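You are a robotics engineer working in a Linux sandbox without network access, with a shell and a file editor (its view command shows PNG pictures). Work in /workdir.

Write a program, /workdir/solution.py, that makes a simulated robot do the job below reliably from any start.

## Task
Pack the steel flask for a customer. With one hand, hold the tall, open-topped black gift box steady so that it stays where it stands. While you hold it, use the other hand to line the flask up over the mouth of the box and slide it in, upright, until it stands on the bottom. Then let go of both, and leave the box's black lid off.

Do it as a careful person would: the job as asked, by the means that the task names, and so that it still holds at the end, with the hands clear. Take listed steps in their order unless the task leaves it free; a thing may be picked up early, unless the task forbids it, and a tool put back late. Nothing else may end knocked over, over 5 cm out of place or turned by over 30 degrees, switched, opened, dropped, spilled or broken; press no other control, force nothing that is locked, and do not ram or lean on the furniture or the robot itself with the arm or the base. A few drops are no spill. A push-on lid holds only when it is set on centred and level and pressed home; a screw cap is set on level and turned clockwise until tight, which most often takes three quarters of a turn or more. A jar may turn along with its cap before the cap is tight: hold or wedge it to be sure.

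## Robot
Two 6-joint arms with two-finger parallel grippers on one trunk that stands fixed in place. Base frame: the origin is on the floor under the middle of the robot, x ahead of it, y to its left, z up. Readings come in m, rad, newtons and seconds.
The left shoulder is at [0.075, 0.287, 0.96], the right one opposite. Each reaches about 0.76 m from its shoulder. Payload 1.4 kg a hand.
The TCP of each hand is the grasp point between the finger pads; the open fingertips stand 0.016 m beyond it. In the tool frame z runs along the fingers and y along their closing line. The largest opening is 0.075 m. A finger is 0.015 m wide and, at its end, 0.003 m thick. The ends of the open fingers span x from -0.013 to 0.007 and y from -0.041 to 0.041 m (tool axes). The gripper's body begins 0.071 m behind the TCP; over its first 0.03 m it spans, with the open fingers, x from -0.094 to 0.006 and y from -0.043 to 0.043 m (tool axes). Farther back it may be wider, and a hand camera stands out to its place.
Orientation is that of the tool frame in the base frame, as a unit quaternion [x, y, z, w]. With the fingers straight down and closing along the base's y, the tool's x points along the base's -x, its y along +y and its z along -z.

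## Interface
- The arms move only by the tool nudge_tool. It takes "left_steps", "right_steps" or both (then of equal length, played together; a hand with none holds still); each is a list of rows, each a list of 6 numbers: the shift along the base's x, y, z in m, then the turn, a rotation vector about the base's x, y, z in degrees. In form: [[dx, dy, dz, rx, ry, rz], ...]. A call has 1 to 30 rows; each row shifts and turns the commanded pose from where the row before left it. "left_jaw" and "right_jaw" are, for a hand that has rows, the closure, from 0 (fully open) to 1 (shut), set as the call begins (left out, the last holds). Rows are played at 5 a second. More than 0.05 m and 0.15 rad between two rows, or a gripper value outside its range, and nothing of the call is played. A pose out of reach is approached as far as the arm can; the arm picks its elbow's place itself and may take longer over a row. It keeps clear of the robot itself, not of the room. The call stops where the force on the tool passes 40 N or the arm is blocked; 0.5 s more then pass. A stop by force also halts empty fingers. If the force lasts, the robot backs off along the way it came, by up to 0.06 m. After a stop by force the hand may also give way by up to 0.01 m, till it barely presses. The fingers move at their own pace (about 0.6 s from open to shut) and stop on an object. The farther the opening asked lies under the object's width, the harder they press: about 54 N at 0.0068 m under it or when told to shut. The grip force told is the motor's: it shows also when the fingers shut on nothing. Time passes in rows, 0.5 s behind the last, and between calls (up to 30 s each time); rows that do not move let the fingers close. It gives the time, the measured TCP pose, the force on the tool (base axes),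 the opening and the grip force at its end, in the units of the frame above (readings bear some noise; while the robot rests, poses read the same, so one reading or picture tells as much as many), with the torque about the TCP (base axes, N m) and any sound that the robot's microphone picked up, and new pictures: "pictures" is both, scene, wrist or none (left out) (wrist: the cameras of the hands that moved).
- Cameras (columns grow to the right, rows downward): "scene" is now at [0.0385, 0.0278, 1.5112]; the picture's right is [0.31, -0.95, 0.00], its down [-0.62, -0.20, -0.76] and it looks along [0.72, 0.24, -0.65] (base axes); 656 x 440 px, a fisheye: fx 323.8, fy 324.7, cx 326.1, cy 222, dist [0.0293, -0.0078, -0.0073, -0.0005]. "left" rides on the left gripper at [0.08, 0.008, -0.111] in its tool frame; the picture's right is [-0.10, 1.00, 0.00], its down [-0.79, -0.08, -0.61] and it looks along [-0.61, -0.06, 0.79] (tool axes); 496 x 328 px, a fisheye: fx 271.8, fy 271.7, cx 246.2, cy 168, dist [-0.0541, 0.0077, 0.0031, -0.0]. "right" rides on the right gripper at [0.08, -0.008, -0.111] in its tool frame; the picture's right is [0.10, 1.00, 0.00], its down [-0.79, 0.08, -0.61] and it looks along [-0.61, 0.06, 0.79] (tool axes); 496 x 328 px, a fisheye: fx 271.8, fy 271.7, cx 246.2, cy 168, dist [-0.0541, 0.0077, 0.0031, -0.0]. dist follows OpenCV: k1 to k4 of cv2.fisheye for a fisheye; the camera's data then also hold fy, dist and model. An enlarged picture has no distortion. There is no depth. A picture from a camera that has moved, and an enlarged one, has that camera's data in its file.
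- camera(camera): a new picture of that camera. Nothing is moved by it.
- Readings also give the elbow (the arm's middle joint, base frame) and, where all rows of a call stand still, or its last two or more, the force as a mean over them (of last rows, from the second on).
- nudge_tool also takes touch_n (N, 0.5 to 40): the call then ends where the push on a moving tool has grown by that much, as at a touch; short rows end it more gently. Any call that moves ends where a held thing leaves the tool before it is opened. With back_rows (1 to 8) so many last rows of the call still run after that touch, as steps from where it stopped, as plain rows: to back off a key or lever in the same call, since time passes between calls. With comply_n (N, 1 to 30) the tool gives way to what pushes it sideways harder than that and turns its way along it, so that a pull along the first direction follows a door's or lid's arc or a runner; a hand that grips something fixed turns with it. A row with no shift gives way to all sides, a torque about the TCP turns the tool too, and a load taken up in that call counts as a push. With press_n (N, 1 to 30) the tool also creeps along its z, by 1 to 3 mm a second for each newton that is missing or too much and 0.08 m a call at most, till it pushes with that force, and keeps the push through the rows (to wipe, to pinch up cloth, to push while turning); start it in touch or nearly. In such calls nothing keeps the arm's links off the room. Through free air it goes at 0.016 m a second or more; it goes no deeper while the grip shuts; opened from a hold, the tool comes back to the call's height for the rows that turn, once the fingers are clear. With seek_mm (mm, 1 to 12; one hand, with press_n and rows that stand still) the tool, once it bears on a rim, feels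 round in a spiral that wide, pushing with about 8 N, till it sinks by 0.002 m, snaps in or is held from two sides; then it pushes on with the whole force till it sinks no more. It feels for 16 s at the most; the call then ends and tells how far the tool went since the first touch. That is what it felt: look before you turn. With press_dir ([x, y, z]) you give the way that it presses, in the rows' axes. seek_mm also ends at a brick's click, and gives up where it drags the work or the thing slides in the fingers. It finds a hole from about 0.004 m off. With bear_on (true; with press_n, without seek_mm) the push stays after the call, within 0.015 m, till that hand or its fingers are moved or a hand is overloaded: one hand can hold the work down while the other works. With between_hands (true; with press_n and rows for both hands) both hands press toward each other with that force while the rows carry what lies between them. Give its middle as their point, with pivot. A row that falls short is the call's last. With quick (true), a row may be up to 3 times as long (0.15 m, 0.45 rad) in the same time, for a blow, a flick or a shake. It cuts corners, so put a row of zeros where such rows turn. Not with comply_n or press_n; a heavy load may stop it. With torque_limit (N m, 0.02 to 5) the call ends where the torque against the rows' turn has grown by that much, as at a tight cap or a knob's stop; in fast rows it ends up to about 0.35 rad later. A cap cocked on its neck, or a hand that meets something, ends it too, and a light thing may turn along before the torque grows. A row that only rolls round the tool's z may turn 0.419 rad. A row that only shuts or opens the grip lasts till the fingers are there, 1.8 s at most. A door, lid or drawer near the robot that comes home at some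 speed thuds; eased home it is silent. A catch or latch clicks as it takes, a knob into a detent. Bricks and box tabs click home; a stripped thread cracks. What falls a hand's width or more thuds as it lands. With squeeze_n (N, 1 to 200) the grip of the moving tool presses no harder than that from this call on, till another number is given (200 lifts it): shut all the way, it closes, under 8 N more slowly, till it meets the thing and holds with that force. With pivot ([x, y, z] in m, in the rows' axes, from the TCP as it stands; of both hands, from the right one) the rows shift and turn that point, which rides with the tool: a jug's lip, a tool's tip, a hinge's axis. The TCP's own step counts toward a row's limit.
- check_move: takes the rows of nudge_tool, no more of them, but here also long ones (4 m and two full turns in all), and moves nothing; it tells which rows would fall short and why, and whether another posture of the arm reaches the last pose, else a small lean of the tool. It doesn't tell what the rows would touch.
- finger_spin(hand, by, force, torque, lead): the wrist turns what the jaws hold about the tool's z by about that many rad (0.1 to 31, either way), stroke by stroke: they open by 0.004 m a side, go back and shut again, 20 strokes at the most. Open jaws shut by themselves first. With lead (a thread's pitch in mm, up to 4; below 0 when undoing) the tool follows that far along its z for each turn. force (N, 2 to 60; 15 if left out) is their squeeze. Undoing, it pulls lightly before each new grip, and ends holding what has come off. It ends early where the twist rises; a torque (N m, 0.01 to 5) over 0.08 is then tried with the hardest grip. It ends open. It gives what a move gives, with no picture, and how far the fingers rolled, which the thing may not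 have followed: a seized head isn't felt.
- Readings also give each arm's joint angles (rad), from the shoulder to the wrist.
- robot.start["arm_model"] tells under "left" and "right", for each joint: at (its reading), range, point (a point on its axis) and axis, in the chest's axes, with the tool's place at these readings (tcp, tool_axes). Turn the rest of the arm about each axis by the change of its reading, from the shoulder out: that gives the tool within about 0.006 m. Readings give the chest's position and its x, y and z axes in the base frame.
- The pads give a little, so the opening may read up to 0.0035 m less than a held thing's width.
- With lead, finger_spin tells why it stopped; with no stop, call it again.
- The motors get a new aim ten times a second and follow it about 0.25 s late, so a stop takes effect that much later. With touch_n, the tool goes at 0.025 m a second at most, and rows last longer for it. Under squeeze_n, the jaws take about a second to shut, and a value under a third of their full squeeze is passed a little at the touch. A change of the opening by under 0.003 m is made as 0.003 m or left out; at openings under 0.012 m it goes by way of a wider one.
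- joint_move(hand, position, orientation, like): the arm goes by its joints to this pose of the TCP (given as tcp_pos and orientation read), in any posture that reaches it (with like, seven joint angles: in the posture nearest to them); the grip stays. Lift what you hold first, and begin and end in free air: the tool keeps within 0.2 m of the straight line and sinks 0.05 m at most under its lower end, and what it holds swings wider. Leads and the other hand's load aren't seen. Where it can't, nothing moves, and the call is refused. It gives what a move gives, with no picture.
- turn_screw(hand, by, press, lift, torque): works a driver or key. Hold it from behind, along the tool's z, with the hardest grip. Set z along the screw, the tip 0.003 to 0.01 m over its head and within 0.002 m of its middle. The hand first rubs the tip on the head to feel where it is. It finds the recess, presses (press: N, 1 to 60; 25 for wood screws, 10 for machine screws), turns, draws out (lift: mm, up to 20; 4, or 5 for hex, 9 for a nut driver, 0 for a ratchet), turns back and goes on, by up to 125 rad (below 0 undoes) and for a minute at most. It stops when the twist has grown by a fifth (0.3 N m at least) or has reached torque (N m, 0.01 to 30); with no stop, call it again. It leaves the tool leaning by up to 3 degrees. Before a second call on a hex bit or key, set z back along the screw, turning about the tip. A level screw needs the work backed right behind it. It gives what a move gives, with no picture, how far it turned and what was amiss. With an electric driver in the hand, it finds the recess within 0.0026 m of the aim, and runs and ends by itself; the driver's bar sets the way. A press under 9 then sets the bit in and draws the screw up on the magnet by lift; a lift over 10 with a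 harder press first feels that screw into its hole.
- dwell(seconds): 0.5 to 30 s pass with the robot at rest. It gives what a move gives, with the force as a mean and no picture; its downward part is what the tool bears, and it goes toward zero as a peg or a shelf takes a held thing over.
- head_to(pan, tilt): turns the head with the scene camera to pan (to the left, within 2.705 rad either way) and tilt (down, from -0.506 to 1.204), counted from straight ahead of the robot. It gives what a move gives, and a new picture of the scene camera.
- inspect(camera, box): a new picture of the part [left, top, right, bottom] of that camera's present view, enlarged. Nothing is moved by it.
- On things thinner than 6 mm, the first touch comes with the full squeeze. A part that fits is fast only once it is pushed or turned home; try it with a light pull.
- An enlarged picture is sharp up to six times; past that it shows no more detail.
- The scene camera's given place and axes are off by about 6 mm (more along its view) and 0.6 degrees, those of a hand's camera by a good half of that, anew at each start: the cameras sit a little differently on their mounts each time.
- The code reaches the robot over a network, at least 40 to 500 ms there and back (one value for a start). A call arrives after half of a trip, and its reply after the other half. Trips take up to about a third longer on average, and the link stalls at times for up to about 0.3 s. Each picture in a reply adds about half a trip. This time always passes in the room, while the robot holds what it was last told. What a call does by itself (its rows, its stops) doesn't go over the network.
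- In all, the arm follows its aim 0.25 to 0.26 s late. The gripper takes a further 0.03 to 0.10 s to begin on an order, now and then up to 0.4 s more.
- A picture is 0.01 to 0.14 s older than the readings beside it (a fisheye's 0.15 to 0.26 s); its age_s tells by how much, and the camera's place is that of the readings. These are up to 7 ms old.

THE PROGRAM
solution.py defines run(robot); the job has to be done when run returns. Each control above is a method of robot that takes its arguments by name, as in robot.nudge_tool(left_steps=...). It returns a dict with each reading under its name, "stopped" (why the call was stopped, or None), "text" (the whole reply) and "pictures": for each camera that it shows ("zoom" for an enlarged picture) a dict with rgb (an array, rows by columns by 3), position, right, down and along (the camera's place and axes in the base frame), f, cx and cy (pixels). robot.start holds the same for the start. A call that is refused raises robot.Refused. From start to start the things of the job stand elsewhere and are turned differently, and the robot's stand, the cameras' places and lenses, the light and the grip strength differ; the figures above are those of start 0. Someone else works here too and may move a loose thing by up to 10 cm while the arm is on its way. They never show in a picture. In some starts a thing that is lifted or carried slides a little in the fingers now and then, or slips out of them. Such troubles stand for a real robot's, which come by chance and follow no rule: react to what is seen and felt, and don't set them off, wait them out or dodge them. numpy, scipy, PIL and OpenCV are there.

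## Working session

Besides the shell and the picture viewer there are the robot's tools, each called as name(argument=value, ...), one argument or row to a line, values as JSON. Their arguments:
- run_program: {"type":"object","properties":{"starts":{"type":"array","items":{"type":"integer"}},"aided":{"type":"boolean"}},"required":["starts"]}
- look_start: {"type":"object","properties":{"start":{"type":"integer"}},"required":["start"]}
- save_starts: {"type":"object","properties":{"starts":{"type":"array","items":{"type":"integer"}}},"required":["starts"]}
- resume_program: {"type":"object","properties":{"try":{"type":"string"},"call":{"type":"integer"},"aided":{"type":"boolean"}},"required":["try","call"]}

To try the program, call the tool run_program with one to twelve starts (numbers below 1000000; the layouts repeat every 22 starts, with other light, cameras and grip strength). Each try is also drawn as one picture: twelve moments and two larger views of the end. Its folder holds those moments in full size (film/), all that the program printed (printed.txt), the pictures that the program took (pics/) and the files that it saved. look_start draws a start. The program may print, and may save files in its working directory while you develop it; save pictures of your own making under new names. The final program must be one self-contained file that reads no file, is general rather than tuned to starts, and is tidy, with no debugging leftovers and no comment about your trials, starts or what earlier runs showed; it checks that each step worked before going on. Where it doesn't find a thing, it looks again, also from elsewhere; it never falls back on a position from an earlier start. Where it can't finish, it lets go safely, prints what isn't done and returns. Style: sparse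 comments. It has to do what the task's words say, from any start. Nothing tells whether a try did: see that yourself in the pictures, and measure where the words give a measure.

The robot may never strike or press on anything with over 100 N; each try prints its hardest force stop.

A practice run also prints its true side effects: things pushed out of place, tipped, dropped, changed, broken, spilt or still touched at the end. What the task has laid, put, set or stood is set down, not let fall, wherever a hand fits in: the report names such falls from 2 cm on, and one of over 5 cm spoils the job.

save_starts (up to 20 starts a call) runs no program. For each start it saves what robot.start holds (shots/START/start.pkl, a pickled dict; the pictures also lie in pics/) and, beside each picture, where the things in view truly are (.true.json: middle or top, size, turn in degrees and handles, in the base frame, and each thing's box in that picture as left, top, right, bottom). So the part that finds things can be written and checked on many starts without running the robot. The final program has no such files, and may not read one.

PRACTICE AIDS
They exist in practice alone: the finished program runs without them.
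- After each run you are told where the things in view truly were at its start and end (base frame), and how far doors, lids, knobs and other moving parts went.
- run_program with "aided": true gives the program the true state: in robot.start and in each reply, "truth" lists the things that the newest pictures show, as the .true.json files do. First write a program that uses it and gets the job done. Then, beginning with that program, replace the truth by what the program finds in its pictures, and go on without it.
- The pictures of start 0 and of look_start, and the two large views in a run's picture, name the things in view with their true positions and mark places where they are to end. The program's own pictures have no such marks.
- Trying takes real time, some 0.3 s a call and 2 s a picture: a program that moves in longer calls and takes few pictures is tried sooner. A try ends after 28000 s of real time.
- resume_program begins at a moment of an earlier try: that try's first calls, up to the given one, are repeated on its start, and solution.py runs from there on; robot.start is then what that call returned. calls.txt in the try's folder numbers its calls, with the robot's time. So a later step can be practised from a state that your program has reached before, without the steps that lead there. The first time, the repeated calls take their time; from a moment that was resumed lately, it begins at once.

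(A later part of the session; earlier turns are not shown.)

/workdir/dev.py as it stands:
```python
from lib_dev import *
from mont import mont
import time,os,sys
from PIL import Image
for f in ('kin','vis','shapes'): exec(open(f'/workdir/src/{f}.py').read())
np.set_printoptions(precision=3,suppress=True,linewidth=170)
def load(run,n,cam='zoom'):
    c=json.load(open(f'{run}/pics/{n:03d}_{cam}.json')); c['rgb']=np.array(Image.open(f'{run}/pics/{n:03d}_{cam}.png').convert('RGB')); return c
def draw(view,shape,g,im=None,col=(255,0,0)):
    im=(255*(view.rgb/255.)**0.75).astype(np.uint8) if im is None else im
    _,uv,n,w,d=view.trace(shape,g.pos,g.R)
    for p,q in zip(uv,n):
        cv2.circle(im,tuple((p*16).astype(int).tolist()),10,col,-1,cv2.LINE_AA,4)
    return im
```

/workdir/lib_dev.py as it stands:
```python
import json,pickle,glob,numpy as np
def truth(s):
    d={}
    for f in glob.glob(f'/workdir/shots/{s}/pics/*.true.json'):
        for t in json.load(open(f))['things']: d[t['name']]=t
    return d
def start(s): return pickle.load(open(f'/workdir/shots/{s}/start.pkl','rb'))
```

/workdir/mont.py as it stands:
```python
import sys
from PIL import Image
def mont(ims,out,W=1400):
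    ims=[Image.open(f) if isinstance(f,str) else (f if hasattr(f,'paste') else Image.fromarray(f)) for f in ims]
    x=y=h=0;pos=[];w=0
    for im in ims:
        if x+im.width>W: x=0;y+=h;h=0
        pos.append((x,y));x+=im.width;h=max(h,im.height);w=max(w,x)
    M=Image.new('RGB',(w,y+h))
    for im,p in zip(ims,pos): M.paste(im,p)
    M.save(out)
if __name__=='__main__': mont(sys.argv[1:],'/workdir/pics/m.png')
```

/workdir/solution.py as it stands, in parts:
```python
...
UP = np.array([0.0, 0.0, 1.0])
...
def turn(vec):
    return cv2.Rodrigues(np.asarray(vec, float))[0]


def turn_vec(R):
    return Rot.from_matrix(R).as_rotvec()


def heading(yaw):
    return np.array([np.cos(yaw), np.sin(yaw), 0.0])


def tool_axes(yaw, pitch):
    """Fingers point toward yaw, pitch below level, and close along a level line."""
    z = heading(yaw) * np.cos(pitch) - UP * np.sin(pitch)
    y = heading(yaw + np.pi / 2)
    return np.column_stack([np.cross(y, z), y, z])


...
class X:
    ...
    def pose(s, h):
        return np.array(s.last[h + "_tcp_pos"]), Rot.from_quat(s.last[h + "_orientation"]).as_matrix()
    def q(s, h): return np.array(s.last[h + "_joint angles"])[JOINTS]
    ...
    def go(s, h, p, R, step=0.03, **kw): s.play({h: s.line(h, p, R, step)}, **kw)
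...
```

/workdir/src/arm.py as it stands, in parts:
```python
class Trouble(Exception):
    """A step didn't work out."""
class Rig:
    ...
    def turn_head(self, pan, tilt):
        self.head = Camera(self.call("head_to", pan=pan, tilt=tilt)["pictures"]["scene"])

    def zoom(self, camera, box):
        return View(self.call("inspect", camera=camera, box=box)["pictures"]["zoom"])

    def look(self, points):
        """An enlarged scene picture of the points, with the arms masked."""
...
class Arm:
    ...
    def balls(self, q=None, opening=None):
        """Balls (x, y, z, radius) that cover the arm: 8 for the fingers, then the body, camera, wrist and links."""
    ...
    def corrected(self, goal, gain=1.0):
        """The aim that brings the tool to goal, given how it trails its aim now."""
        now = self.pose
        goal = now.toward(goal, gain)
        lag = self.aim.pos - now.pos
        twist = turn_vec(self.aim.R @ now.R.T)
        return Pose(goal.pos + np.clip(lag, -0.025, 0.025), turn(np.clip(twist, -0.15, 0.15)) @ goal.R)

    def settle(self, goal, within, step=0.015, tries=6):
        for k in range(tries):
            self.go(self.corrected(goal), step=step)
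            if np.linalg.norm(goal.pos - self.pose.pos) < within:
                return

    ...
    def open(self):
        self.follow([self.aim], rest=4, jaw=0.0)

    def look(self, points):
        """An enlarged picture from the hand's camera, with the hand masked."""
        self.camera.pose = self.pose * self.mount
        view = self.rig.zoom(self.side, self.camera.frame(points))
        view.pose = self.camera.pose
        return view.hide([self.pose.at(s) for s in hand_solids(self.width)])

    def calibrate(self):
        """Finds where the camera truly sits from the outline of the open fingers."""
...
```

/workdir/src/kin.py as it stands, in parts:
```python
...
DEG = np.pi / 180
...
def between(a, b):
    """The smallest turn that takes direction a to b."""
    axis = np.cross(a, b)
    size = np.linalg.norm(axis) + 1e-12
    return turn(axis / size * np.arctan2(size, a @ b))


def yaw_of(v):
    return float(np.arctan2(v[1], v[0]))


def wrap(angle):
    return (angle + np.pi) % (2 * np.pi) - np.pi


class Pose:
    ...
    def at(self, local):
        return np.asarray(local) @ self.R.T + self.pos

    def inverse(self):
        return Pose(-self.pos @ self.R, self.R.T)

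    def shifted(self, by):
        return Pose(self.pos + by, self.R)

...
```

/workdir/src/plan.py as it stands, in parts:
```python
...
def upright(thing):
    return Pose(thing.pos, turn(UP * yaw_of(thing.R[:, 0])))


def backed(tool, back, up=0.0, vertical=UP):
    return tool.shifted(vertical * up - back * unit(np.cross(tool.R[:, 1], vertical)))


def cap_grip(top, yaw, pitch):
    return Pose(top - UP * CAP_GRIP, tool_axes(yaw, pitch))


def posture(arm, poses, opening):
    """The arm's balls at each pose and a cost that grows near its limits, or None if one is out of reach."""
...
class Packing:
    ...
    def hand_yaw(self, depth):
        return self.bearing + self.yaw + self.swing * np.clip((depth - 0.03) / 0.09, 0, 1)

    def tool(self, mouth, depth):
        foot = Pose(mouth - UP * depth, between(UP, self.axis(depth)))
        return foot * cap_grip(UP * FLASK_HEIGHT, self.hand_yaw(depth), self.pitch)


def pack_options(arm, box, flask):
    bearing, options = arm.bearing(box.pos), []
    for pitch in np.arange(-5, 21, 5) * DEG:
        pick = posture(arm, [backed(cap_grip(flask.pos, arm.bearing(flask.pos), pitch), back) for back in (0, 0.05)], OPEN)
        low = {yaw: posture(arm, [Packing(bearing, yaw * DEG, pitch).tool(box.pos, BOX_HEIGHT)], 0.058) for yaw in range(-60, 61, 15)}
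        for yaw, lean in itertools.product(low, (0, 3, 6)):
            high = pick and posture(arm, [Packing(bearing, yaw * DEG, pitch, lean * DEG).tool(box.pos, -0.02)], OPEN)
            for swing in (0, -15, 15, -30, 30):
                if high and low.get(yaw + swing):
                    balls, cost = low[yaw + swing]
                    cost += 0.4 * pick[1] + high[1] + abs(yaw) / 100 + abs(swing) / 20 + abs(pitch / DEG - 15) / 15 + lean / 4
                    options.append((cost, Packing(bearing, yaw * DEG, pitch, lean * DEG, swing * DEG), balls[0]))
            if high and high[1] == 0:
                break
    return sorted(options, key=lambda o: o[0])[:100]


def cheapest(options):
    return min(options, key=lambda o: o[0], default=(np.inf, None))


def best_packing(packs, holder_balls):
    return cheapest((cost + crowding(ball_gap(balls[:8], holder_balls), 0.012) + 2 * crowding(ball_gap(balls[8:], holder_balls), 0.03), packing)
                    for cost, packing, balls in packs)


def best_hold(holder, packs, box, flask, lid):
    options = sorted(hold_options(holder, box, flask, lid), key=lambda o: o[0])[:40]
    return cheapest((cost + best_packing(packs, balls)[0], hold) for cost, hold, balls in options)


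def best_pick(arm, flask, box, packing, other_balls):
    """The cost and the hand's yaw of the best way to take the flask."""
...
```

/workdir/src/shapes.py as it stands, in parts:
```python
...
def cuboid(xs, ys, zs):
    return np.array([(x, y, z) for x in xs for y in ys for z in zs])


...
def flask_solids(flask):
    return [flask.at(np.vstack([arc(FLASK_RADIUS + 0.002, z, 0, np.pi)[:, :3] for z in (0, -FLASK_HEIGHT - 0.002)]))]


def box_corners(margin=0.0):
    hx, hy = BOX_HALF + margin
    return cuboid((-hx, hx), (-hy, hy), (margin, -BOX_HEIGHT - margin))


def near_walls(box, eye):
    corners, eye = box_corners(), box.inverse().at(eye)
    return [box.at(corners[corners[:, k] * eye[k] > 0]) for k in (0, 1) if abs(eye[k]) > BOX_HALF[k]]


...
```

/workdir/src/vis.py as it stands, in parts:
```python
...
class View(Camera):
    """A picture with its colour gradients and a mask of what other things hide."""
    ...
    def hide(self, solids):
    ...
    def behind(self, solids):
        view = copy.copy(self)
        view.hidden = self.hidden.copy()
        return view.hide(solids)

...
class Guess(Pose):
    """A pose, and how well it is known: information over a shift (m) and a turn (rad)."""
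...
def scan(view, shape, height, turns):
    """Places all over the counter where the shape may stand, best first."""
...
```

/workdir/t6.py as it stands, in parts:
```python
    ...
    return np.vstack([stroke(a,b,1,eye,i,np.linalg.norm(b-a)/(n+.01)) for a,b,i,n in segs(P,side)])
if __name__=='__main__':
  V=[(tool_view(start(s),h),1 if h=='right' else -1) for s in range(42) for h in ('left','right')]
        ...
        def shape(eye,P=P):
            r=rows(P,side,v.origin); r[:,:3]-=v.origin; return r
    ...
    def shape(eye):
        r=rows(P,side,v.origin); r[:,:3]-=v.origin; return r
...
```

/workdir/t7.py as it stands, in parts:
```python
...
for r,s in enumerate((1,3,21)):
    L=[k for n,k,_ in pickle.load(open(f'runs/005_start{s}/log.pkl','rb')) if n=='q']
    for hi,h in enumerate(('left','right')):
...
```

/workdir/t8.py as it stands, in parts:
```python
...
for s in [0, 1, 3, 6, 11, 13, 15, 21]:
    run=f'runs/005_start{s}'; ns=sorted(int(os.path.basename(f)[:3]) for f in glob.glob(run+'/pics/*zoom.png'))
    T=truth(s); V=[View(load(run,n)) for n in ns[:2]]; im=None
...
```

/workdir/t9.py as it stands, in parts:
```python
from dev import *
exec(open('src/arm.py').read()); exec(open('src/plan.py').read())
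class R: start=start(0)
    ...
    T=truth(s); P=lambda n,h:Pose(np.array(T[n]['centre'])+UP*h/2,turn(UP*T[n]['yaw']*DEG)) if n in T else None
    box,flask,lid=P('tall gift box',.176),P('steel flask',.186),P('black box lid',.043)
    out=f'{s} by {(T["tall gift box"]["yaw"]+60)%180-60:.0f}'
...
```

```bash
cd /workdir; python3 - <<'E'
s=open('src/plan.py').read()
s=s.replace('''            if high and high[1] == 0:
                break
''','').replace("[:100]","[:150]")
open('src/plan.py','w').write(s)
E
cat > src/job.py <<'E'


BOX_SQUEEZE, FLASK_SQUEEZE = 12, 45
HALF_TURNS = [turn(UP * a) for a in np.arange(8) * np.pi / 8]
FLASK_BOUNDS = cuboid((-0.036, 0.036), (-0.036, 0.036), (0.008, -FLASK_HEIGHT - 0.008))
CAP_BOUNDS = cuboid((-0.03, 0.03), (-0.03, 0.03), (0.006, -0.08))


class Moved(Trouble):
    """A thing isn't where it was last seen."""


class Job:
    def __init__(self, robot):
        self.rig = Rig(robot)
        self.holder, self.packer = self.rig.right, self.rig.left
        self.box = self.flask = self.lid = None
        self.table = 0.8

    def rise(self, arm):
        now = arm.pose
        arm.go(Pose(now.pos + UP * 0.03, tool_axes(0, 82 * DEG)), Pose(now.pos + UP * 0.1, tool_axes(0, 55 * DEG)), rest=0, step=0.03)

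    def park(self, arm):
        yaw = -arm.mirror * 22 * DEG
        arm.go(Pose(arm.chain.points[0] * [1, 1, 0] + 0.36 * heading(yaw) + UP * 1.16, tool_axes(yaw, 12 * DEG)))

    def find(self, shape, height, bounds, turns, tiles, enough, hidden=()):
        """Scans the counter, then confirms and measures the best places in a close picture."""
        places = [g for tile in tiles for g in scan(tile.behind(hidden), shape, self.table + height, turns)]
        tried = []
        for place in sorted(places, key=lambda g: -g.support):
            if len(tried) < 3 and all(np.linalg.norm(place.pos - p) > 0.03 for p in tried):
                tried.append(place.pos)
                view = self.rig.look(place.at(bounds)).hide(hidden)
                found = search(view, shape, Guess(*upright(place), 0.012, 0.01, 0.1), 0.008, depths=(-0.012, 0, 0.012))
                if found.support > enough:
                    return found
        return None

    def survey(self, box_too=True):
        self.rig.turn_head(0.0, 0.92)
        tiles = [self.rig.look(cuboid((0.3, 0.68), ys, (self.table, self.table + 0.19))) for ys in ((-0.02, 0.38), (-0.38, 0.08))]
        if box_too:
            self.box = self.find(box_outline, BOX_HEIGHT, box_corners(0.012), HALF_TURNS, tiles, 0.55)
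            if self.box is None:
                raise Trouble("the box isn't in sight")
            self.table = self.box.pos[2] - BOX_HEIGHT
            lids = [scan(t.behind([self.box.at(box_corners())]), lid_outline, self.table + LID_HEIGHT, HALF_TURNS)[0] for t in tiles]
            self.lid = max((g for g in lids if g.support > 0.45), key=lambda g: g.support, default=None)
        self.flask = self.find(flask_outline, FLASK_HEIGHT, FLASK_BOUNDS, [np.eye(3)], tiles, 0.33, [self.box.at(box_corners())])
        if self.flask is None:
            raise Trouble("the flask isn't in sight")

    def overlook(self, arm, tool, thing):
        """Goes to a pose above everything on the counter from which the hand's camera sees the thing."""
        bearing = arm.bearing(thing.pos)
        yaw = bearing + np.clip(wrap(yaw_of(tool.R[:, 2]) - bearing), -40 * DEG, 40 * DEG)
        pos = backed(tool, 0.06).pos * [1, 1, 0] + UP * (self.table + FLASK_HEIGHT + 0.06)
        poses = [Pose(pos - heading(yaw) * back, tool_axes(yaw, pitch * DEG)) for back in (0, 0.03, 0.06, 0.09) for pitch in (45, 38)]
        cost, pose = cheapest((found[1] + 0.3 * k, p) for k, p in enumerate(poses) if (found := posture(arm, [p], OPEN)))
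        if pose is None:
            raise Trouble("a thing is out of reach")
        arm.go(pose)

    def sight(self, arm, shape, bounds, expected, wide):
        if wide:
            view = arm.look(expected.at(bounds * [1.6, 1.6, 1] + UP * 0.02))
            found = search(view, shape, Guess(*expected, 0.015, 0.06), 0.04, np.linspace(-0.024, 0.024, 5), np.linspace(-0.09, 0.09, 5))
        else:
            view = arm.look(expected.at(bounds))
            found = search(view, shape, Guess(*expected, 0.005, 0.02), 0.012, (-0.006, 0, 0.006), (-0.02, 0, 0.02))
        if found.support < 0.35:
            raise Moved("a thing isn't where it was")
        return found

    def approach(self, arm, shape, bounds, thing, grip, stages):
        """Closes in by stages (back, up, tolerance), looking after each. Gives the thing's pose as this arm reads it."""
        self.overlook(arm, grip(thing), thing)
        seen = self.sight(arm, shape, bounds, thing, True)
        for k, (back, up, within) in enumerate(stages):
            arm.settle(backed(grip(seen), back, up, seen.R[:, 2]), within)
            seen = self.sight(arm, shape, bounds, seen, k == 0)
        return seen

    def hold_box(self):
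        arm = self.holder
        _, hold = best_hold(arm, pack_options(self.packer, self.box, self.flask), upright(self.box), self.flask, self.lid)
        note('hold', **vars(hold))
        stages = [(0.055, 0.015, 0.02), (0.036, 0, 0.002), (0, 0, 0.0015)]
        seen = self.approach(arm, box_outline, box_corners(0.006), self.box, lambda box: box * hold.grip, stages)
        arm.grip(BOX_SQUEEZE)
        self.box_by_holder = self.sight(arm, box_outline, box_corners(0.006), seen, False)

    def take_flask(self):
        arm = self.packer
        _, self.packing = best_packing(pack_options(arm, self.box, self.flask), self.holder.balls())
        _, yaw = best_pick(arm, self.flask, self.box, self.packing, self.holder.balls())
        note('packing', **vars(self.packing))

        def grip(flask):
            return Pose(flask.pos, between(UP, flask.R[:, 2])) * cap_grip(np.zeros(3), yaw, self.packing.pitch)

        stages = [(0.06, 0.02, 0.02), (0.03, 0.002, 0.006), (0, 0, 0.0013)]
        seen = self.approach(arm, flask_outline, CAP_BOUNDS, self.flask, grip, stages)
        self.to_scene = Pose(self.flask.pos, between(seen.R[:, 2], self.flask.R[:, 2])) * Pose(-seen.pos)
        arm.grip(FLASK_SQUEEZE)
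        self.held = arm.pose.inverse() * self.sight(arm, flask_outline, CAP_BOUNDS, seen, False)

    def tool_for(self, foot, axis, yaw):
        """The tool's pose, as its arm reads it, that puts the held flask's foot and axis there."""
        now = self.to_scene * self.packer.pose
        R = between(now.R @ self.held.R[:, 2], axis) @ now.R
        R = turn(axis * wrap(yaw + np.pi / 2 - yaw_of(self.to_scene.R.T @ R[:, 1]))) @ R
        return self.to_scene.inverse() * Pose(foot - R @ self.held.at(-UP * FLASK_HEIGHT), R)

    def measure(self, wide=False):
        arm = self.packer
        view = arm.look((arm.pose * self.held).at(CAP_BOUNDS)).hide([(self.to_scene.inverse() * self.box).at(box_corners(0.002))])
        self.held = arm.pose.inverse() * search(view, flask_outline, Guess(*(arm.pose * self.held), 0.003, 0.03), 0.012)
        expected = self.to_scene * arm.pose * self.held
        view = self.rig.look(np.vstack([expected.at(FLASK_BOUNDS), self.box.at(box_corners(0.006))]))
        self.box = search(view.behind(flask_solids(expected)), box_outline, Guess(*self.box, 0.002, 0.015), 0.008)
        view = view.behind(near_walls(self.box, view.origin))
        if wide:
            flask = search(view, flask_outline, Guess(*expected, 0.012, 0.04), 0.03, (-0.015, 0, 0.015), np.linspace(-0.06, 0.06, 5))
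        else:
            flask = search(view, flask_outline, Guess(*expected, 0.004, 0.02), 0.008)
        to_holder = self.box_by_holder * self.box.inverse()
        view = self.holder.look(self.box_by_holder.at(cuboid((-0.045, 0.045), (-0.036, 0.036), (-0.07, 0.05))))
        self.box_by_holder = search(view, box_outline, Guess(*self.box_by_holder, 0.003, 0.02), 0.005)
        to_holder = self.box_by_holder * self.box.inverse()
        side = search(view.behind([self.box_by_holder.at(box_corners())]), flask_outline, Guess(*(to_holder * flask), 0.004, 0.01), 0.008)
        side = to_holder.inverse() * side
        for k, f in (('scene', flask), ('side', side)):
            f = self.box.inverse() * f
            note('rel', by=k, foot=f.at(-UP * FLASK_HEIGHT) * 1000, tilt=f.R[:2, 2] / DEG)
        self.to_scene = Pose(flask.pos, between(expected.R[:, 2], flask.R[:, 2])) * Pose(-expected.pos) * self.to_scene
        self.flask = flask
        return self.box.inverse().at(flask.at(-UP * FLASK_HEIGHT))

    def goal(self, depth, aside=0.0):
        axis = between(UP, self.box.R[:, 2]) @ self.packing.axis(depth)
        return self.tool_for(self.box.at(-UP * depth) + aside, axis, self.packing.hand_yaw(depth))

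    def pack(self):
        arm = self.packer
        up = self.to_scene.R.T @ self.flask.R[:, 2]
        arm.go(arm.aim.shifted(up * 0.03), step=0.012)
        near = self.goal(-0.025, -0.04 * heading(self.packing.bearing))
        arm.go(arm.aim.shifted(up * 0.18), near)
        self.measure(True)
        for _ in range(3):
            arm.settle(self.goal(-0.01), 0.0015, tries=3)
            foot = self.measure()
        for depth in (0.012, 0.05, 0.1, 0.15, 0.168, 0.178):
            arm.go(arm.corrected(self.goal(depth)), step=0.006)
            foot = self.measure()
        arm.open()
        arm.go(arm.aim.shifted(UP * 0.04), step=0.012)
        self.holder.open()
        self.holder.go(backed(self.holder.aim, 0.05), step=0.012)

    def run(self):
        for arm in (self.holder, self.packer):
            self.rise(arm)
            self.park(arm)
            arm.calibrate()
        self.survey()
        self.hold_box()
        self.take_flask()
        self.pack()


def run(robot):
    try:
        Job(robot).run()
    except Trouble as why:
        print(f"Not done: {why}")
E
cat > src/rec.py <<'E'


import pickle as _pickle, traceback as _tb, time as _time
LOG = []
def note(kind, **kw):
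    LOG.append((kind, kw, None))
class _Rec:
    n = 0
    def __init__(s, r):
        s._r = r; s.start = r.start; s.Refused = r.Refused; _Rec.n = 0
        LOG.clear(); LOG.append(('start', {}, s._slim(r.start)))
    def _slim(s, rep):
        rep = dict(rep)
        rep['pictures'] = {k: {a: b for a, b in v.items() if a != 'rgb'} for k, v in (rep.get('pictures') or {}).items()}
        return rep
    def __getattr__(s, n):
        f = getattr(s._r, n)
        def g(**kw):
            rep = f(**kw)
            if n == 'inspect':
                rep['pictures']['zoom']['index'] = (_Rec.n, kw['camera']); _Rec.n += 1
            LOG.append((n, dict(kw, where=[f.name for f in _tb.extract_stack()[:-2]][-6:]), s._slim(rep))); return rep
        return g
_vinit = View.__init__
def _init(self, pic):
    _vinit(self, pic); self.index = pic.get('index')
View.__init__ = _init
_search = search
def search(view, shape, prior, *a, **k):
    g = _search(view, shape, prior, *a, **k)
    note('search', index=view.index, cam=(view.origin, view.axes), hidden=np.packbits(view.hidden), shape=shape.__name__,
         prior=(prior.pos, prior.R, prior.info), a=a, k=k, out=(g.pos, g.R, g.info, g.support), where=[f.name for f in _tb.extract_stack()[:-1]][-2:])
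    return g
_follow = Arm.follow
def _f(self, poses, *a, **k):
    r = _follow(self, poses, *a, **k)
    note('aim', side=self.side, lag=(self.pose.pos - poses[-1].pos) * 1000, twist=turn_vec(self.pose.R @ poses[-1].R.T) / DEG)
    return r
Arm.follow = _f
_tinit = Trouble.__init__
def _ti(self, *a):
    _tinit(self, *a); note('trouble', what=type(self).__name__, text=a)
Trouble.__init__ = _ti
_run = run
def run(robot):
    try:
        _run(_Rec(robot))
    finally:
        _pickle.dump(LOG, open('log.pkl', 'wb'))
E
cat > build.sh <<'E'
#!/bin/bash
cd /workdir; cat src/{kin,vis,shapes,arm,plan,job}.py > solution.py
[ "$1" = dev ] && cat src/rec.py >> solution.py
python3 -c "import solution"; wc -l solution.py
E
chmod +x build.sh; ./build.sh dev
cat > show.py <<'E'
from dev import *
def zooms(run): return sorted(int(os.path.basename(f)[:3]) for f in glob.glob(run+'/pics/*zoom.png'))
def log(run): return pickle.load(open(run+'/log.pkl','rb'))
def view_of(run,k):
    v=View(load(run,zooms(run)[k['index'][0]])); v.origin,v.axes=k['cam']; v.hidden=np.unpackbits(k['hidden'])[:v.hidden.size].reshape(v.hidden.shape); return v
def tru(rep): return {a['name']:a for a in (rep.get('truth') or [])}
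def f1(v): return '['+' '.join(f'{x:.1f}' for x in v)+']'
def f0(v): return '['+' '.join(f'{x:.0f}' for x in v)+']'
def text(run,lo=0,hi=9999,kinds='mstn'):
    L=log(run)
    for i,(n,k,rep) in enumerate(L):
        if not lo<=i<=hi: continue
        if n=='aim':
            if 'm' not in kinds: continue
            _,kk,r=L[i-1]; h=k['side']
            print(i,f"{r['t']:.0f}s",h[0].upper(),[w for w in kk['where'] if w not in('follow','_f','go','call')][-1],f0(np.array(r[h+'_tcp_pos'])*1000),'lag',f0(k['lag']),'F',f0(r[h+'_force']),f"w{r[h+'_width']*1000:.1f}",r['stopped'] or '')
        elif n=='search':
            if 's' not in kinds: continue
            p,R,_=k['prior']; P,Q,_,s=k['out']
            print(i,'  ',k['index'][1],k['shape'][:-8],'d',f1((P-p)*1000),f1(turn_vec(Q@R.T)/DEG),f's{s:.2f}')
        elif n=='inspect':
            T=tru(rep)
            if 't' in kinds and k['camera']=='scene' and 'steel flask' in T and 'tall gift box' in T:
                b,f=T['tall gift box'],T['steel flask']; d=(np.array(f['centre'])-b['centre'])@turn(UP*b['yaw']*DEG)*1000
                print(i,'   TRUE box',f0(np.array(b['centre'])*1000),b['yaw'],b['tilt'],'flask rel',f1(d-[0,0,181]),f['tilt'])
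        elif rep is None and 'n' in kinds: print(i,'  ',n,*[f'{a}={f1(b) if isinstance(b,np.ndarray) else round(b,3) if isinstance(b,float) else b}' for a,b in k.items() if not isinstance(b,(Pose,dict))])
def pics(run,idx,size=440):
    L=log(run); ims=[]
    for i in idx or [i for i,l in enumerate(L) if l[0]=='search']:
        k=L[i][1]; v=view_of(run,k); im=draw(v,globals()[k['shape']],Pose(*k['out'][:2]))
        im[cv2.Canny(v.hidden*255,1,1)>0]=(0,200,255); im=cv2.resize(im,(size,size*im.shape[0]//im.shape[1]),interpolation=cv2.INTER_AREA)
        cv2.putText(im,f"{i} {k['out'][3]:.2f}",(3,14),0,0.5,(0,255,0),1); ims.append(im)
    mont(ims,'/workdir/pics/m.png')
if __name__=='__main__':
    run=glob.glob(f'/workdir/runs/*{sys.argv[1]}')
    run=sorted(run)[-1]
    if sys.argv[2:3]==['p']: pics(run,[int(a) for a in sys.argv[4:]],int(sys.argv[3]))
    else: text(run,*[int(a) for a in sys.argv[3:5]],kinds=(sys.argv[2:3] or ['mstn'])[0])
E
sed -i "s/note('hold', \*\*vars(hold))/note('hold', skew=hold.skew \/ DEG, pitch=hold.pitch \/ DEG, depth=hold.depth)/" src/job.py; ./build.sh dev
```

```text
957 solution.py
957 solution.py
```

run_program(
  starts=[5],
  aided=true,
)

```text
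start 5: the program ran to its end; ended at 101 s after 85 calls; force stops 0; side effects: none; picture: runs/006_start5/film.png
truly, at the start (base frame, m): tall gift box middle [0.506, -0.036, 0.889], turned -110.0 degrees; steel flask middle [0.514, 0.16, 0.894], turned -174.0 degrees; black box lid middle [0.537, -0.249, 0.822], turned -87.0 degrees; souvenir stamp middle [0.628, 0.092, 0.84], turned -77.0 degrees; ink pad lid middle [0.636, -0.018, 0.816], turned to -0.0 degrees (shut 0.0, open 120.0); writing board middle [0.631, 0.213, 0.802], turned -91.0 degrees; ink pad middle [0.639, -0.017, 0.807], turned -87.0 degrees; pen box middle [0.452, 0.504, 0.818], turned -87.0 degrees; glass pen middle [0.452, 0.504, 0.83], turned -87.0 degrees; pen box lid middle [0.452, 0.504, 0.811], turned -87.0 degrees; writing board middle [0.628, 0.358, 0.802], turned -84.0 degrees
truly, at the end (base frame, m): tall gift box middle [0.507, -0.038, 0.889], turned -113.0 degrees; steel flask middle [0.51, -0.04, 0.896], turned 166.0 degrees; tall gift box inside top [0.507, -0.038, 0.803], turned -113.0 degrees; black box lid middle [0.537, -0.249, 0.822], turned -87.0 degrees; ink pad lid middle [0.636, -0.018, 0.816], turned to -0.0 degrees (shut 0.0, open 120.0); ink pad middle [0.639, -0.017, 0.807], turned -87.0 degrees; souvenir stamp middle [0.628, 0.092, 0.84], turned -77.0 degrees; coin middle [0.729, -0.097, 0.801], turned -87.0 degrees; coin middle [0.742, -0.127, 0.802], turned -87.0 degrees; bath start key middle [0.805, 0.057, 0.849], slid to -0.0 (shut 0.0, open 0.003); writing board middle [0.631, 0.213, 0.802], turned -91.0 degrees; parcel scale middle [0.708, -0.354, 0.81], turned -87.0 degrees; printer power switch middle [0.849, -0.134,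 0.894], slid to 0.0 (shut 0.0, open 0.01); bath timer dial middle [0.801, 0.132, 0.851], turned to 0.0 degrees (shut 0.0, open 180.0); tester pen rest middle [0.772, 0.201, 0.807], turned -87.0 degrees; bath lid middle [0.897, 0.102, 0.918], turned to -0.0 degrees (shut 0.0, open 105.0)
truly, parts that move: ink pad lid turns from 0 (shut) to 120 (open) degrees: -0 at the start, -0 to -0 on the way, -0 at the end; parcel scale tare button slides from 0 (shut) to 2 (open) mm: -0 at the start, -0 to -0 on the way, -0 at the end; bath start key slides from 0 (shut) to 3 (open) mm: -0 at the start, -0 to -0 on the way, -0 at the end; printer power switch slides from 0 (shut) to 10 (open) mm: 0 at the start, 0 to 0 on the way, 0 at the end; bath timer dial turns from 0 (shut) to 180 (open) degrees: 0 at the start, 0 to 0 on the way, 0 at the end; print key slides from 0 (shut) to 3 (open) mm: -0 at the start, -0 to -0 on the way, -0 at the end; bath lid turns from 0 (shut) to 105 (open) degrees: -0 at the start, -0 to -0 on the way, -0 at the end
```

```bash
cd /workdir; python3 show.py start5; python3 show.py start5 p 230
```

```text
2 2s R rise [309 -129 1100] lag [0 -0 -2] F [3 3 4] w74.9 
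4 6s R park [392 -435 1162] lag [-2 0 2] F [-1 1 1] w74.9 
7 8s L rise [292 164 1100] lag [0 1 -1] F [-0 1 -1] w74.9 
9 11s L park [392 433 1162] lag [-1 -2 2] F [0 -0 3] w74.9 
12    TRUE box [506 -36 889] -110.0 0 flask rel [-186.9 -59.5 -176.0] 0
13    TRUE box [506 -36 889] -110.0 0 flask rel [-186.9 -59.5 -176.0] 0
14    TRUE box [506 -36 889] -110.0 0 flask rel [-186.9 -59.5 -176.0] 0
15    scene box d [-1.3 -0.2 1.4] [-0.1 0.1 0.1] s0.81
16    TRUE box [506 -36 889] -110.0 0 flask rel [-186.9 -59.5 -176.0] 0
17    scene flask d [3.0 1.0 -4.0] [0.1 -0.6 0.0] s0.56
18    hold skew=0.0 pitch=16.0 depth=0.03
20 26s R overlook [477 -121 1046] lag [0 -3 2] F [-5 -2 -2] w74.9 
22    right box d [-1.6 4.1 11.4] [2.4 -1.1 -0.2] s0.79
24 29s R settle [479 -105 971] lag [2 0 5] F [-0 -0 2] w74.9 
26    right box d [-7.2 -9.5 0.3] [-0.5 -0.3 0.5] s0.83
28 30s R settle [476 -101 954] lag [1 -1 5] F [-1 -0 3] w74.9 
30    right box d [-1.4 2.0 0.1] [-0.1 -0.1 0.1] s0.83
32 32s R settle [485 -65 953] lag [-2 -2 2] F [-3 -2 0] w74.9 
34 33s R settle [488 -64 955] lag [-2 -1 1] F [-4 -1 0] w74.9 
36    right box d [0.7 -0.5 -0.6] [0.1 0.1 0.2] s0.86
38 37s R grip [488 -63 955] lag [-2 -1 1] F [-3 -2 1] w63.6 
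40    right box d [-0.8 1.4 0.9] [-0.3 -0.2 -0.1] s0.87
41    packing bearing=-0.639 yaw=0.0 pitch=0.262 lean=0.0 swing=0.0
43 41s L overlook [455 183 1045] lag [1 3 0] F [-4 2 -3] w74.9 
45    left flask d [5.3 -4.3 -4.6] [-1.6 2.2 -0.0] s0.50
47 43s L settle [461 174 998] lag [2 1 1] F [2 -0 0] w74.9 
49    left flask d [7.2 -0.9 1.9] [-2.1 -0.6 0.1] s0.65
51 45s L settle [489 166 978] lag [-5 0 -2] F [-4 0 -1] w74.9 
53 46s L settle [495 167 980] lag [-5 1 -3] F [-4 1 -0] w74.9 
55    left flask d [-0.3 2.1 0.7] [-0.0 0.3 -0.0] s0.66
57 48s L settle [525 159 985] lag [-3 0 2] F [-5 1 1] w74.9 
59 49s L settle [525 160 981] lag [-1 0 4] F [-1 -0 1] w74.9 
61 50s L settle [524 159 979] lag [-1 0 4] F [-2 0 -0] w74.9 
63    left flask d [-4.9 -2.3 -0.3] [1.3 0.9 -0.1] s0.60
65 54s L grip [524 160 978] lag [-1 0 3] F [-2 0 2] w45.2 
67    left flask d [1.5 2.2 0.8] [-0.9 -0.2 0.0] s0.61
69 56s L pack [520 161 981] lag [-7 1 -24] F [-1 -1 -4] w45.2 
71 59s L pack [493 -2 1172] lag [-3 4 -15] F [-4 3 -4] w45.2 
73    left flask d [0.6 1.6 -0.4] [-0.5 0.8 0.0] s0.68
74    TRUE box [505 -36 889] -110.0 0 flask rel [-30.3 -36.6 17.0] 3
75    scene box d [-0.3 0.4 -0.8] [-0.0 -0.5 -0.2] s0.78
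76    scene flask d [12.8 9.8 6.3] [-0.1 -0.7 -0.0] s0.55
78    right box d [0.1 -0.1 0.2] [0.1 0.2 0.0] s0.85
79    right flask d [-4.7 0.7 0.2] [0.0 0.3 0.0] s0.38
80    rel by=scene foot=[29.8 40.0 18.0] tilt=[0.3 -2.9]
81    rel by=side foot=[28.7 45.8 18.3] tilt=[0.3 -3.2]
83 62s L settle [509 -42 1161] lag [-5 4 -18] F [-4 4 -4] w45.2 
85 63s L settle [513 -43 1168] lag [-4 3 -15] F [-1 1 -2] w45.2 
87 64s L settle [513 -42 1167] lag [-2 2 -13] F [1 0 -1] w45.2 
89    left flask d [-0.6 0.3 0.3] [-0.2 -0.6 0.0] s0.70
90    TRUE box [505 -36 889] -110.0 0 flask rel [0.9 0.3 10.0] 0
91    scene box d [-0.2 0.2 -0.3] [-0.1 -0.0 -0.0] s0.74
92    scene flask d [1.0 -0.4 -1.3] [0.1 0.8 -0.0] s0.51
94    right box d [0.0 -0.1 -0.0] [0.0 -0.0 -0.1] s0.84
95    right flask d [-1.5 0.4 -0.0] [0.0 0.1 0.0] s0.52
96    rel by=scene foot=[-1.1 -2.5 11.3] tilt=[0.1 0.1]
97    rel by=side foot=[-1.1 -0.7 11.3] tilt=[0.1 -0.0]
99 67s L settle [512 -42 1161] lag [-1 1 -18] F [3 -2 1] w45.2 
101 68s L settle [512 -42 1161] lag [1 0 -22] F [1 -2 -0] w45.2 
103 69s L settle [512 -42 1163] lag [2 -1 -25] F [6 -4 3] w45.2 
105    left flask d [-0.1 0.0 0.0] [-0.0 -0.1 0.0] s0.69
106    TRUE box [505 -36 889] -110.0 0 flask rel [0.3 -0.9 6.0] 0
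107    scene box d [0.1 -0.0 -0.1] [0.0 -0.0 -0.0] s0.74
108    scene flask d [1.1 -0.2 -1.0] [0.2 0.4 -0.0] s0.53
110    right box d [0.0 -0.0 0.0] [0.0 -0.0 -0.0] s0.83
111    right flask d [-1.9 0.3 -0.0] [0.0 0.1 0.0] s0.51
112    rel by=scene foot=[-0.5 -1.0 6.8] tilt=[-0.0 -0.5]
113    rel by=side foot=[-0.8 1.1 6.8] tilt=[-0.0 -0.6]
115 71s L settle [511 -41 1168] lag [2 -1 -23] F [3 -2 -0] w45.2 
117 72s L settle [509 -40 1167] lag [2 -0 -22] F [4 -3 1] w45.2 
119    left flask d [-0.1 0.0 0.0] [-0.0 -0.0 0.0] s0.71
120    TRUE box [505 -36 889] -110.0 0 flask rel [-0.9 -3.5 10.0] 1
121    scene box d [-0.1 -0.1 -0.1] [-0.0 0.1 -0.0] s0.74
122    scene flask d [1.0 -0.0 -0.3] [-0.0 0.2 -0.0] s0.57
124    right box d [-0.0 0.1 -0.0] [0.0 -0.0 -0.0] s0.84
125    right flask d [-2.1 0.3 -0.0] [0.0 0.1 0.0] s0.54
126    rel by=scene foot=[0.6 -0.0 10.4] tilt=[0.1 0.1]
127    rel by=side foot=[0.1 2.4 10.4] tilt=[0.1 0.0]
129 75s L pack [508 -40 1146] lag [1 1 -20] F [4 -3 1] w45.2 
131    left flask d [0.0 0.0 0.0] [-0.1 -0.1 0.0] s0.72
132    TRUE box [505 -36 889] -110.0 0 flask rel [-0.9 -3.5 -10.0] 1
133    scene box d [0.1 0.1 -0.1] [-0.0 -0.0 0.0] s0.74
134    scene flask d [0.2 -0.4 0.4] [0.1 0.1 -0.0] s0.51
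136    right box d [-0.0 0.0 0.1] [0.0 -0.1 -0.0] s0.82
137    right flask d [-2.6 0.2 -0.0] [0.0 0.0 0.0] s0.59
138    rel by=scene foot=[0.8 1.0 -9.7] tilt=[0.0 -0.2]
139    rel by=side foot=[0.1 3.7 -9.7] tilt=[0.0 -0.3]
141 79s L pack [507 -43 1105] lag [1 2 -21] F [4 -2 0] w45.2 
143    left flask d [0.0 0.0 0.0] [-0.1 -0.0 0.0] s0.70
144    TRUE box [505 -36 889] -110.0 0 flask rel [2.6 -4.4 -52.0] 1
145    scene box d [0.3 0.0 -0.0] [-0.0 0.1 0.0] s0.74
146    scene flask d [-2.2 -1.9 0.5] [0.0 0.4 -0.0] s0.56
148    right box d [-0.0 -0.0 -0.0] [0.0 -0.0 0.0] s0.84
149    right flask d [-1.3 0.5 -0.0] [0.0 -0.0 0.0] s0.63
150    rel by=scene foot=[-2.7 3.0 -50.4] tilt=[0.1 -0.1]
151    rel by=side foot=[-2.6 4.3 -50.4] tilt=[0.1 -0.1]
153 83s L pack [505 -42 1068] lag [-3 4 -9] F [1 -0 1] w45.2 
155    left flask d [-0.3 0.4 -0.6] [0.4 1.0 -0.1] s0.67
156    TRUE box [505 -36 889] -110.0 0 flask rel [2.6 -4.4 -88.0] 2
157    scene box d [0.3 0.0 -0.2] [-0.0 0.1 -0.0] s0.75
158    scene flask d [-0.8 -2.3 1.4] [-0.3 0.2 -0.0] s0.47
160    right box d [-0.0 -0.0 -0.0] [0.0 -0.0 0.0] s0.86
161    right flask d [0.2 1.0 0.0] [0.0 -0.1 -0.0] s0.46
162    rel by=scene foot=[-4.6 5.5 -86.4] tilt=[0.7 -0.1]
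163    rel by=side foot=[-3.5 5.4 -86.4] tilt=[0.7 -0.0]
165 87s L pack [509 -45 1004] lag [-3 3 -9] F [-1 1 2] w45.2 
167    left flask d [-0.1 0.1 -0.1] [-0.2 -0.2 0.0] s0.64
168    TRUE box [505 -36 889] -110.0 0 flask rel [2.8 1.0 -152.0] 2
169    scene box d [0.2 -0.1 0.0] [0.1 0.0 0.0] s0.71
170    scene flask d [0.0 0.0 0.0] [0.0 0.0 0.0] s0.00
172    right box d [-0.0 0.0 0.0] [0.0 0.0 0.1] s0.84
173    right flask d [-3.1 1.9 -1.5] [0.0 0.0 0.0] s0.22
174    rel by=scene foot=[-2.2 -0.8 -150.4] tilt=[0.5 0.4]
175    rel by=side foot=[-1.4 2.8 -151.9] tilt=[0.5 0.4]
177 90s L pack [510 -45 988] lag [-3 3 -8] F [0 -0 2] w45.2 
179    left flask d [-0.4 0.2 -0.2] [-0.3 -0.3 0.0] s0.65
180    TRUE box [505 -36 889] -110.0 0 flask rel [1.9 0.7 -169.0] 2
181    scene box d [-0.4 0.1 -0.3] [-0.1 -0.1 -0.1] s0.70
182    scene flask d [0.0 0.0 0.0] [0.0 0.0 0.0] s0.00
184    right box d [-0.2 -0.1 0.0] [0.1 -0.1 0.2] s0.74
185    right flask d [1.0 0.4 -0.8] [0.0 -0.0 -0.0] s0.00
186    rel by=scene foot=[0.3 -0.7 -166.9] tilt=[0.1 0.2]
187    rel by=side foot=[1.0 -1.5 -167.8] tilt=[0.1 0.2]
189 92s L pack [509 -46 983] lag [-3 4 -2] F [-0 1 2] w45.2 
191    left flask d [-0.5 -0.3 0.0] [-0.1 -0.0 0.0] s0.62
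192    TRUE box [506 -36 889] -110.0 0 flask rel [2.8 1.0 -173.0] 2
193    scene box d [0.1 -0.4 -0.1] [0.0 -0.1 -0.2] s0.68
194    scene flask d [0.0 0.0 0.0] [0.0 0.0 0.0] s0.00
196    right box d [0.5 -0.3 -0.0] [0.1 0.1 -0.1] s0.81
197    right flask d [0.0 0.0 0.0] [0.0 0.0 0.0] s0.00
198    rel by=scene foot=[-1.3 -1.5 -171.9] tilt=[0.3 0.6]
199    rel by=side foot=[-1.3 -1.5 -171.9] tilt=[0.3 0.6]
201 95s L open [517 -39 986] lag [5 11 1] F [-0 3 2] w74.9 
203 97s L pack [515 -46 1015] lag [3 3 -10] F [-1 0 -2] w74.9 
205 99s R open [489 -64 955] lag [-1 -2 0] F [-2 -0 -0] w74.5 
207 101s R pack [476 -108 952] lag [3 1 -2] F [4 1 -1] w74.5 
```

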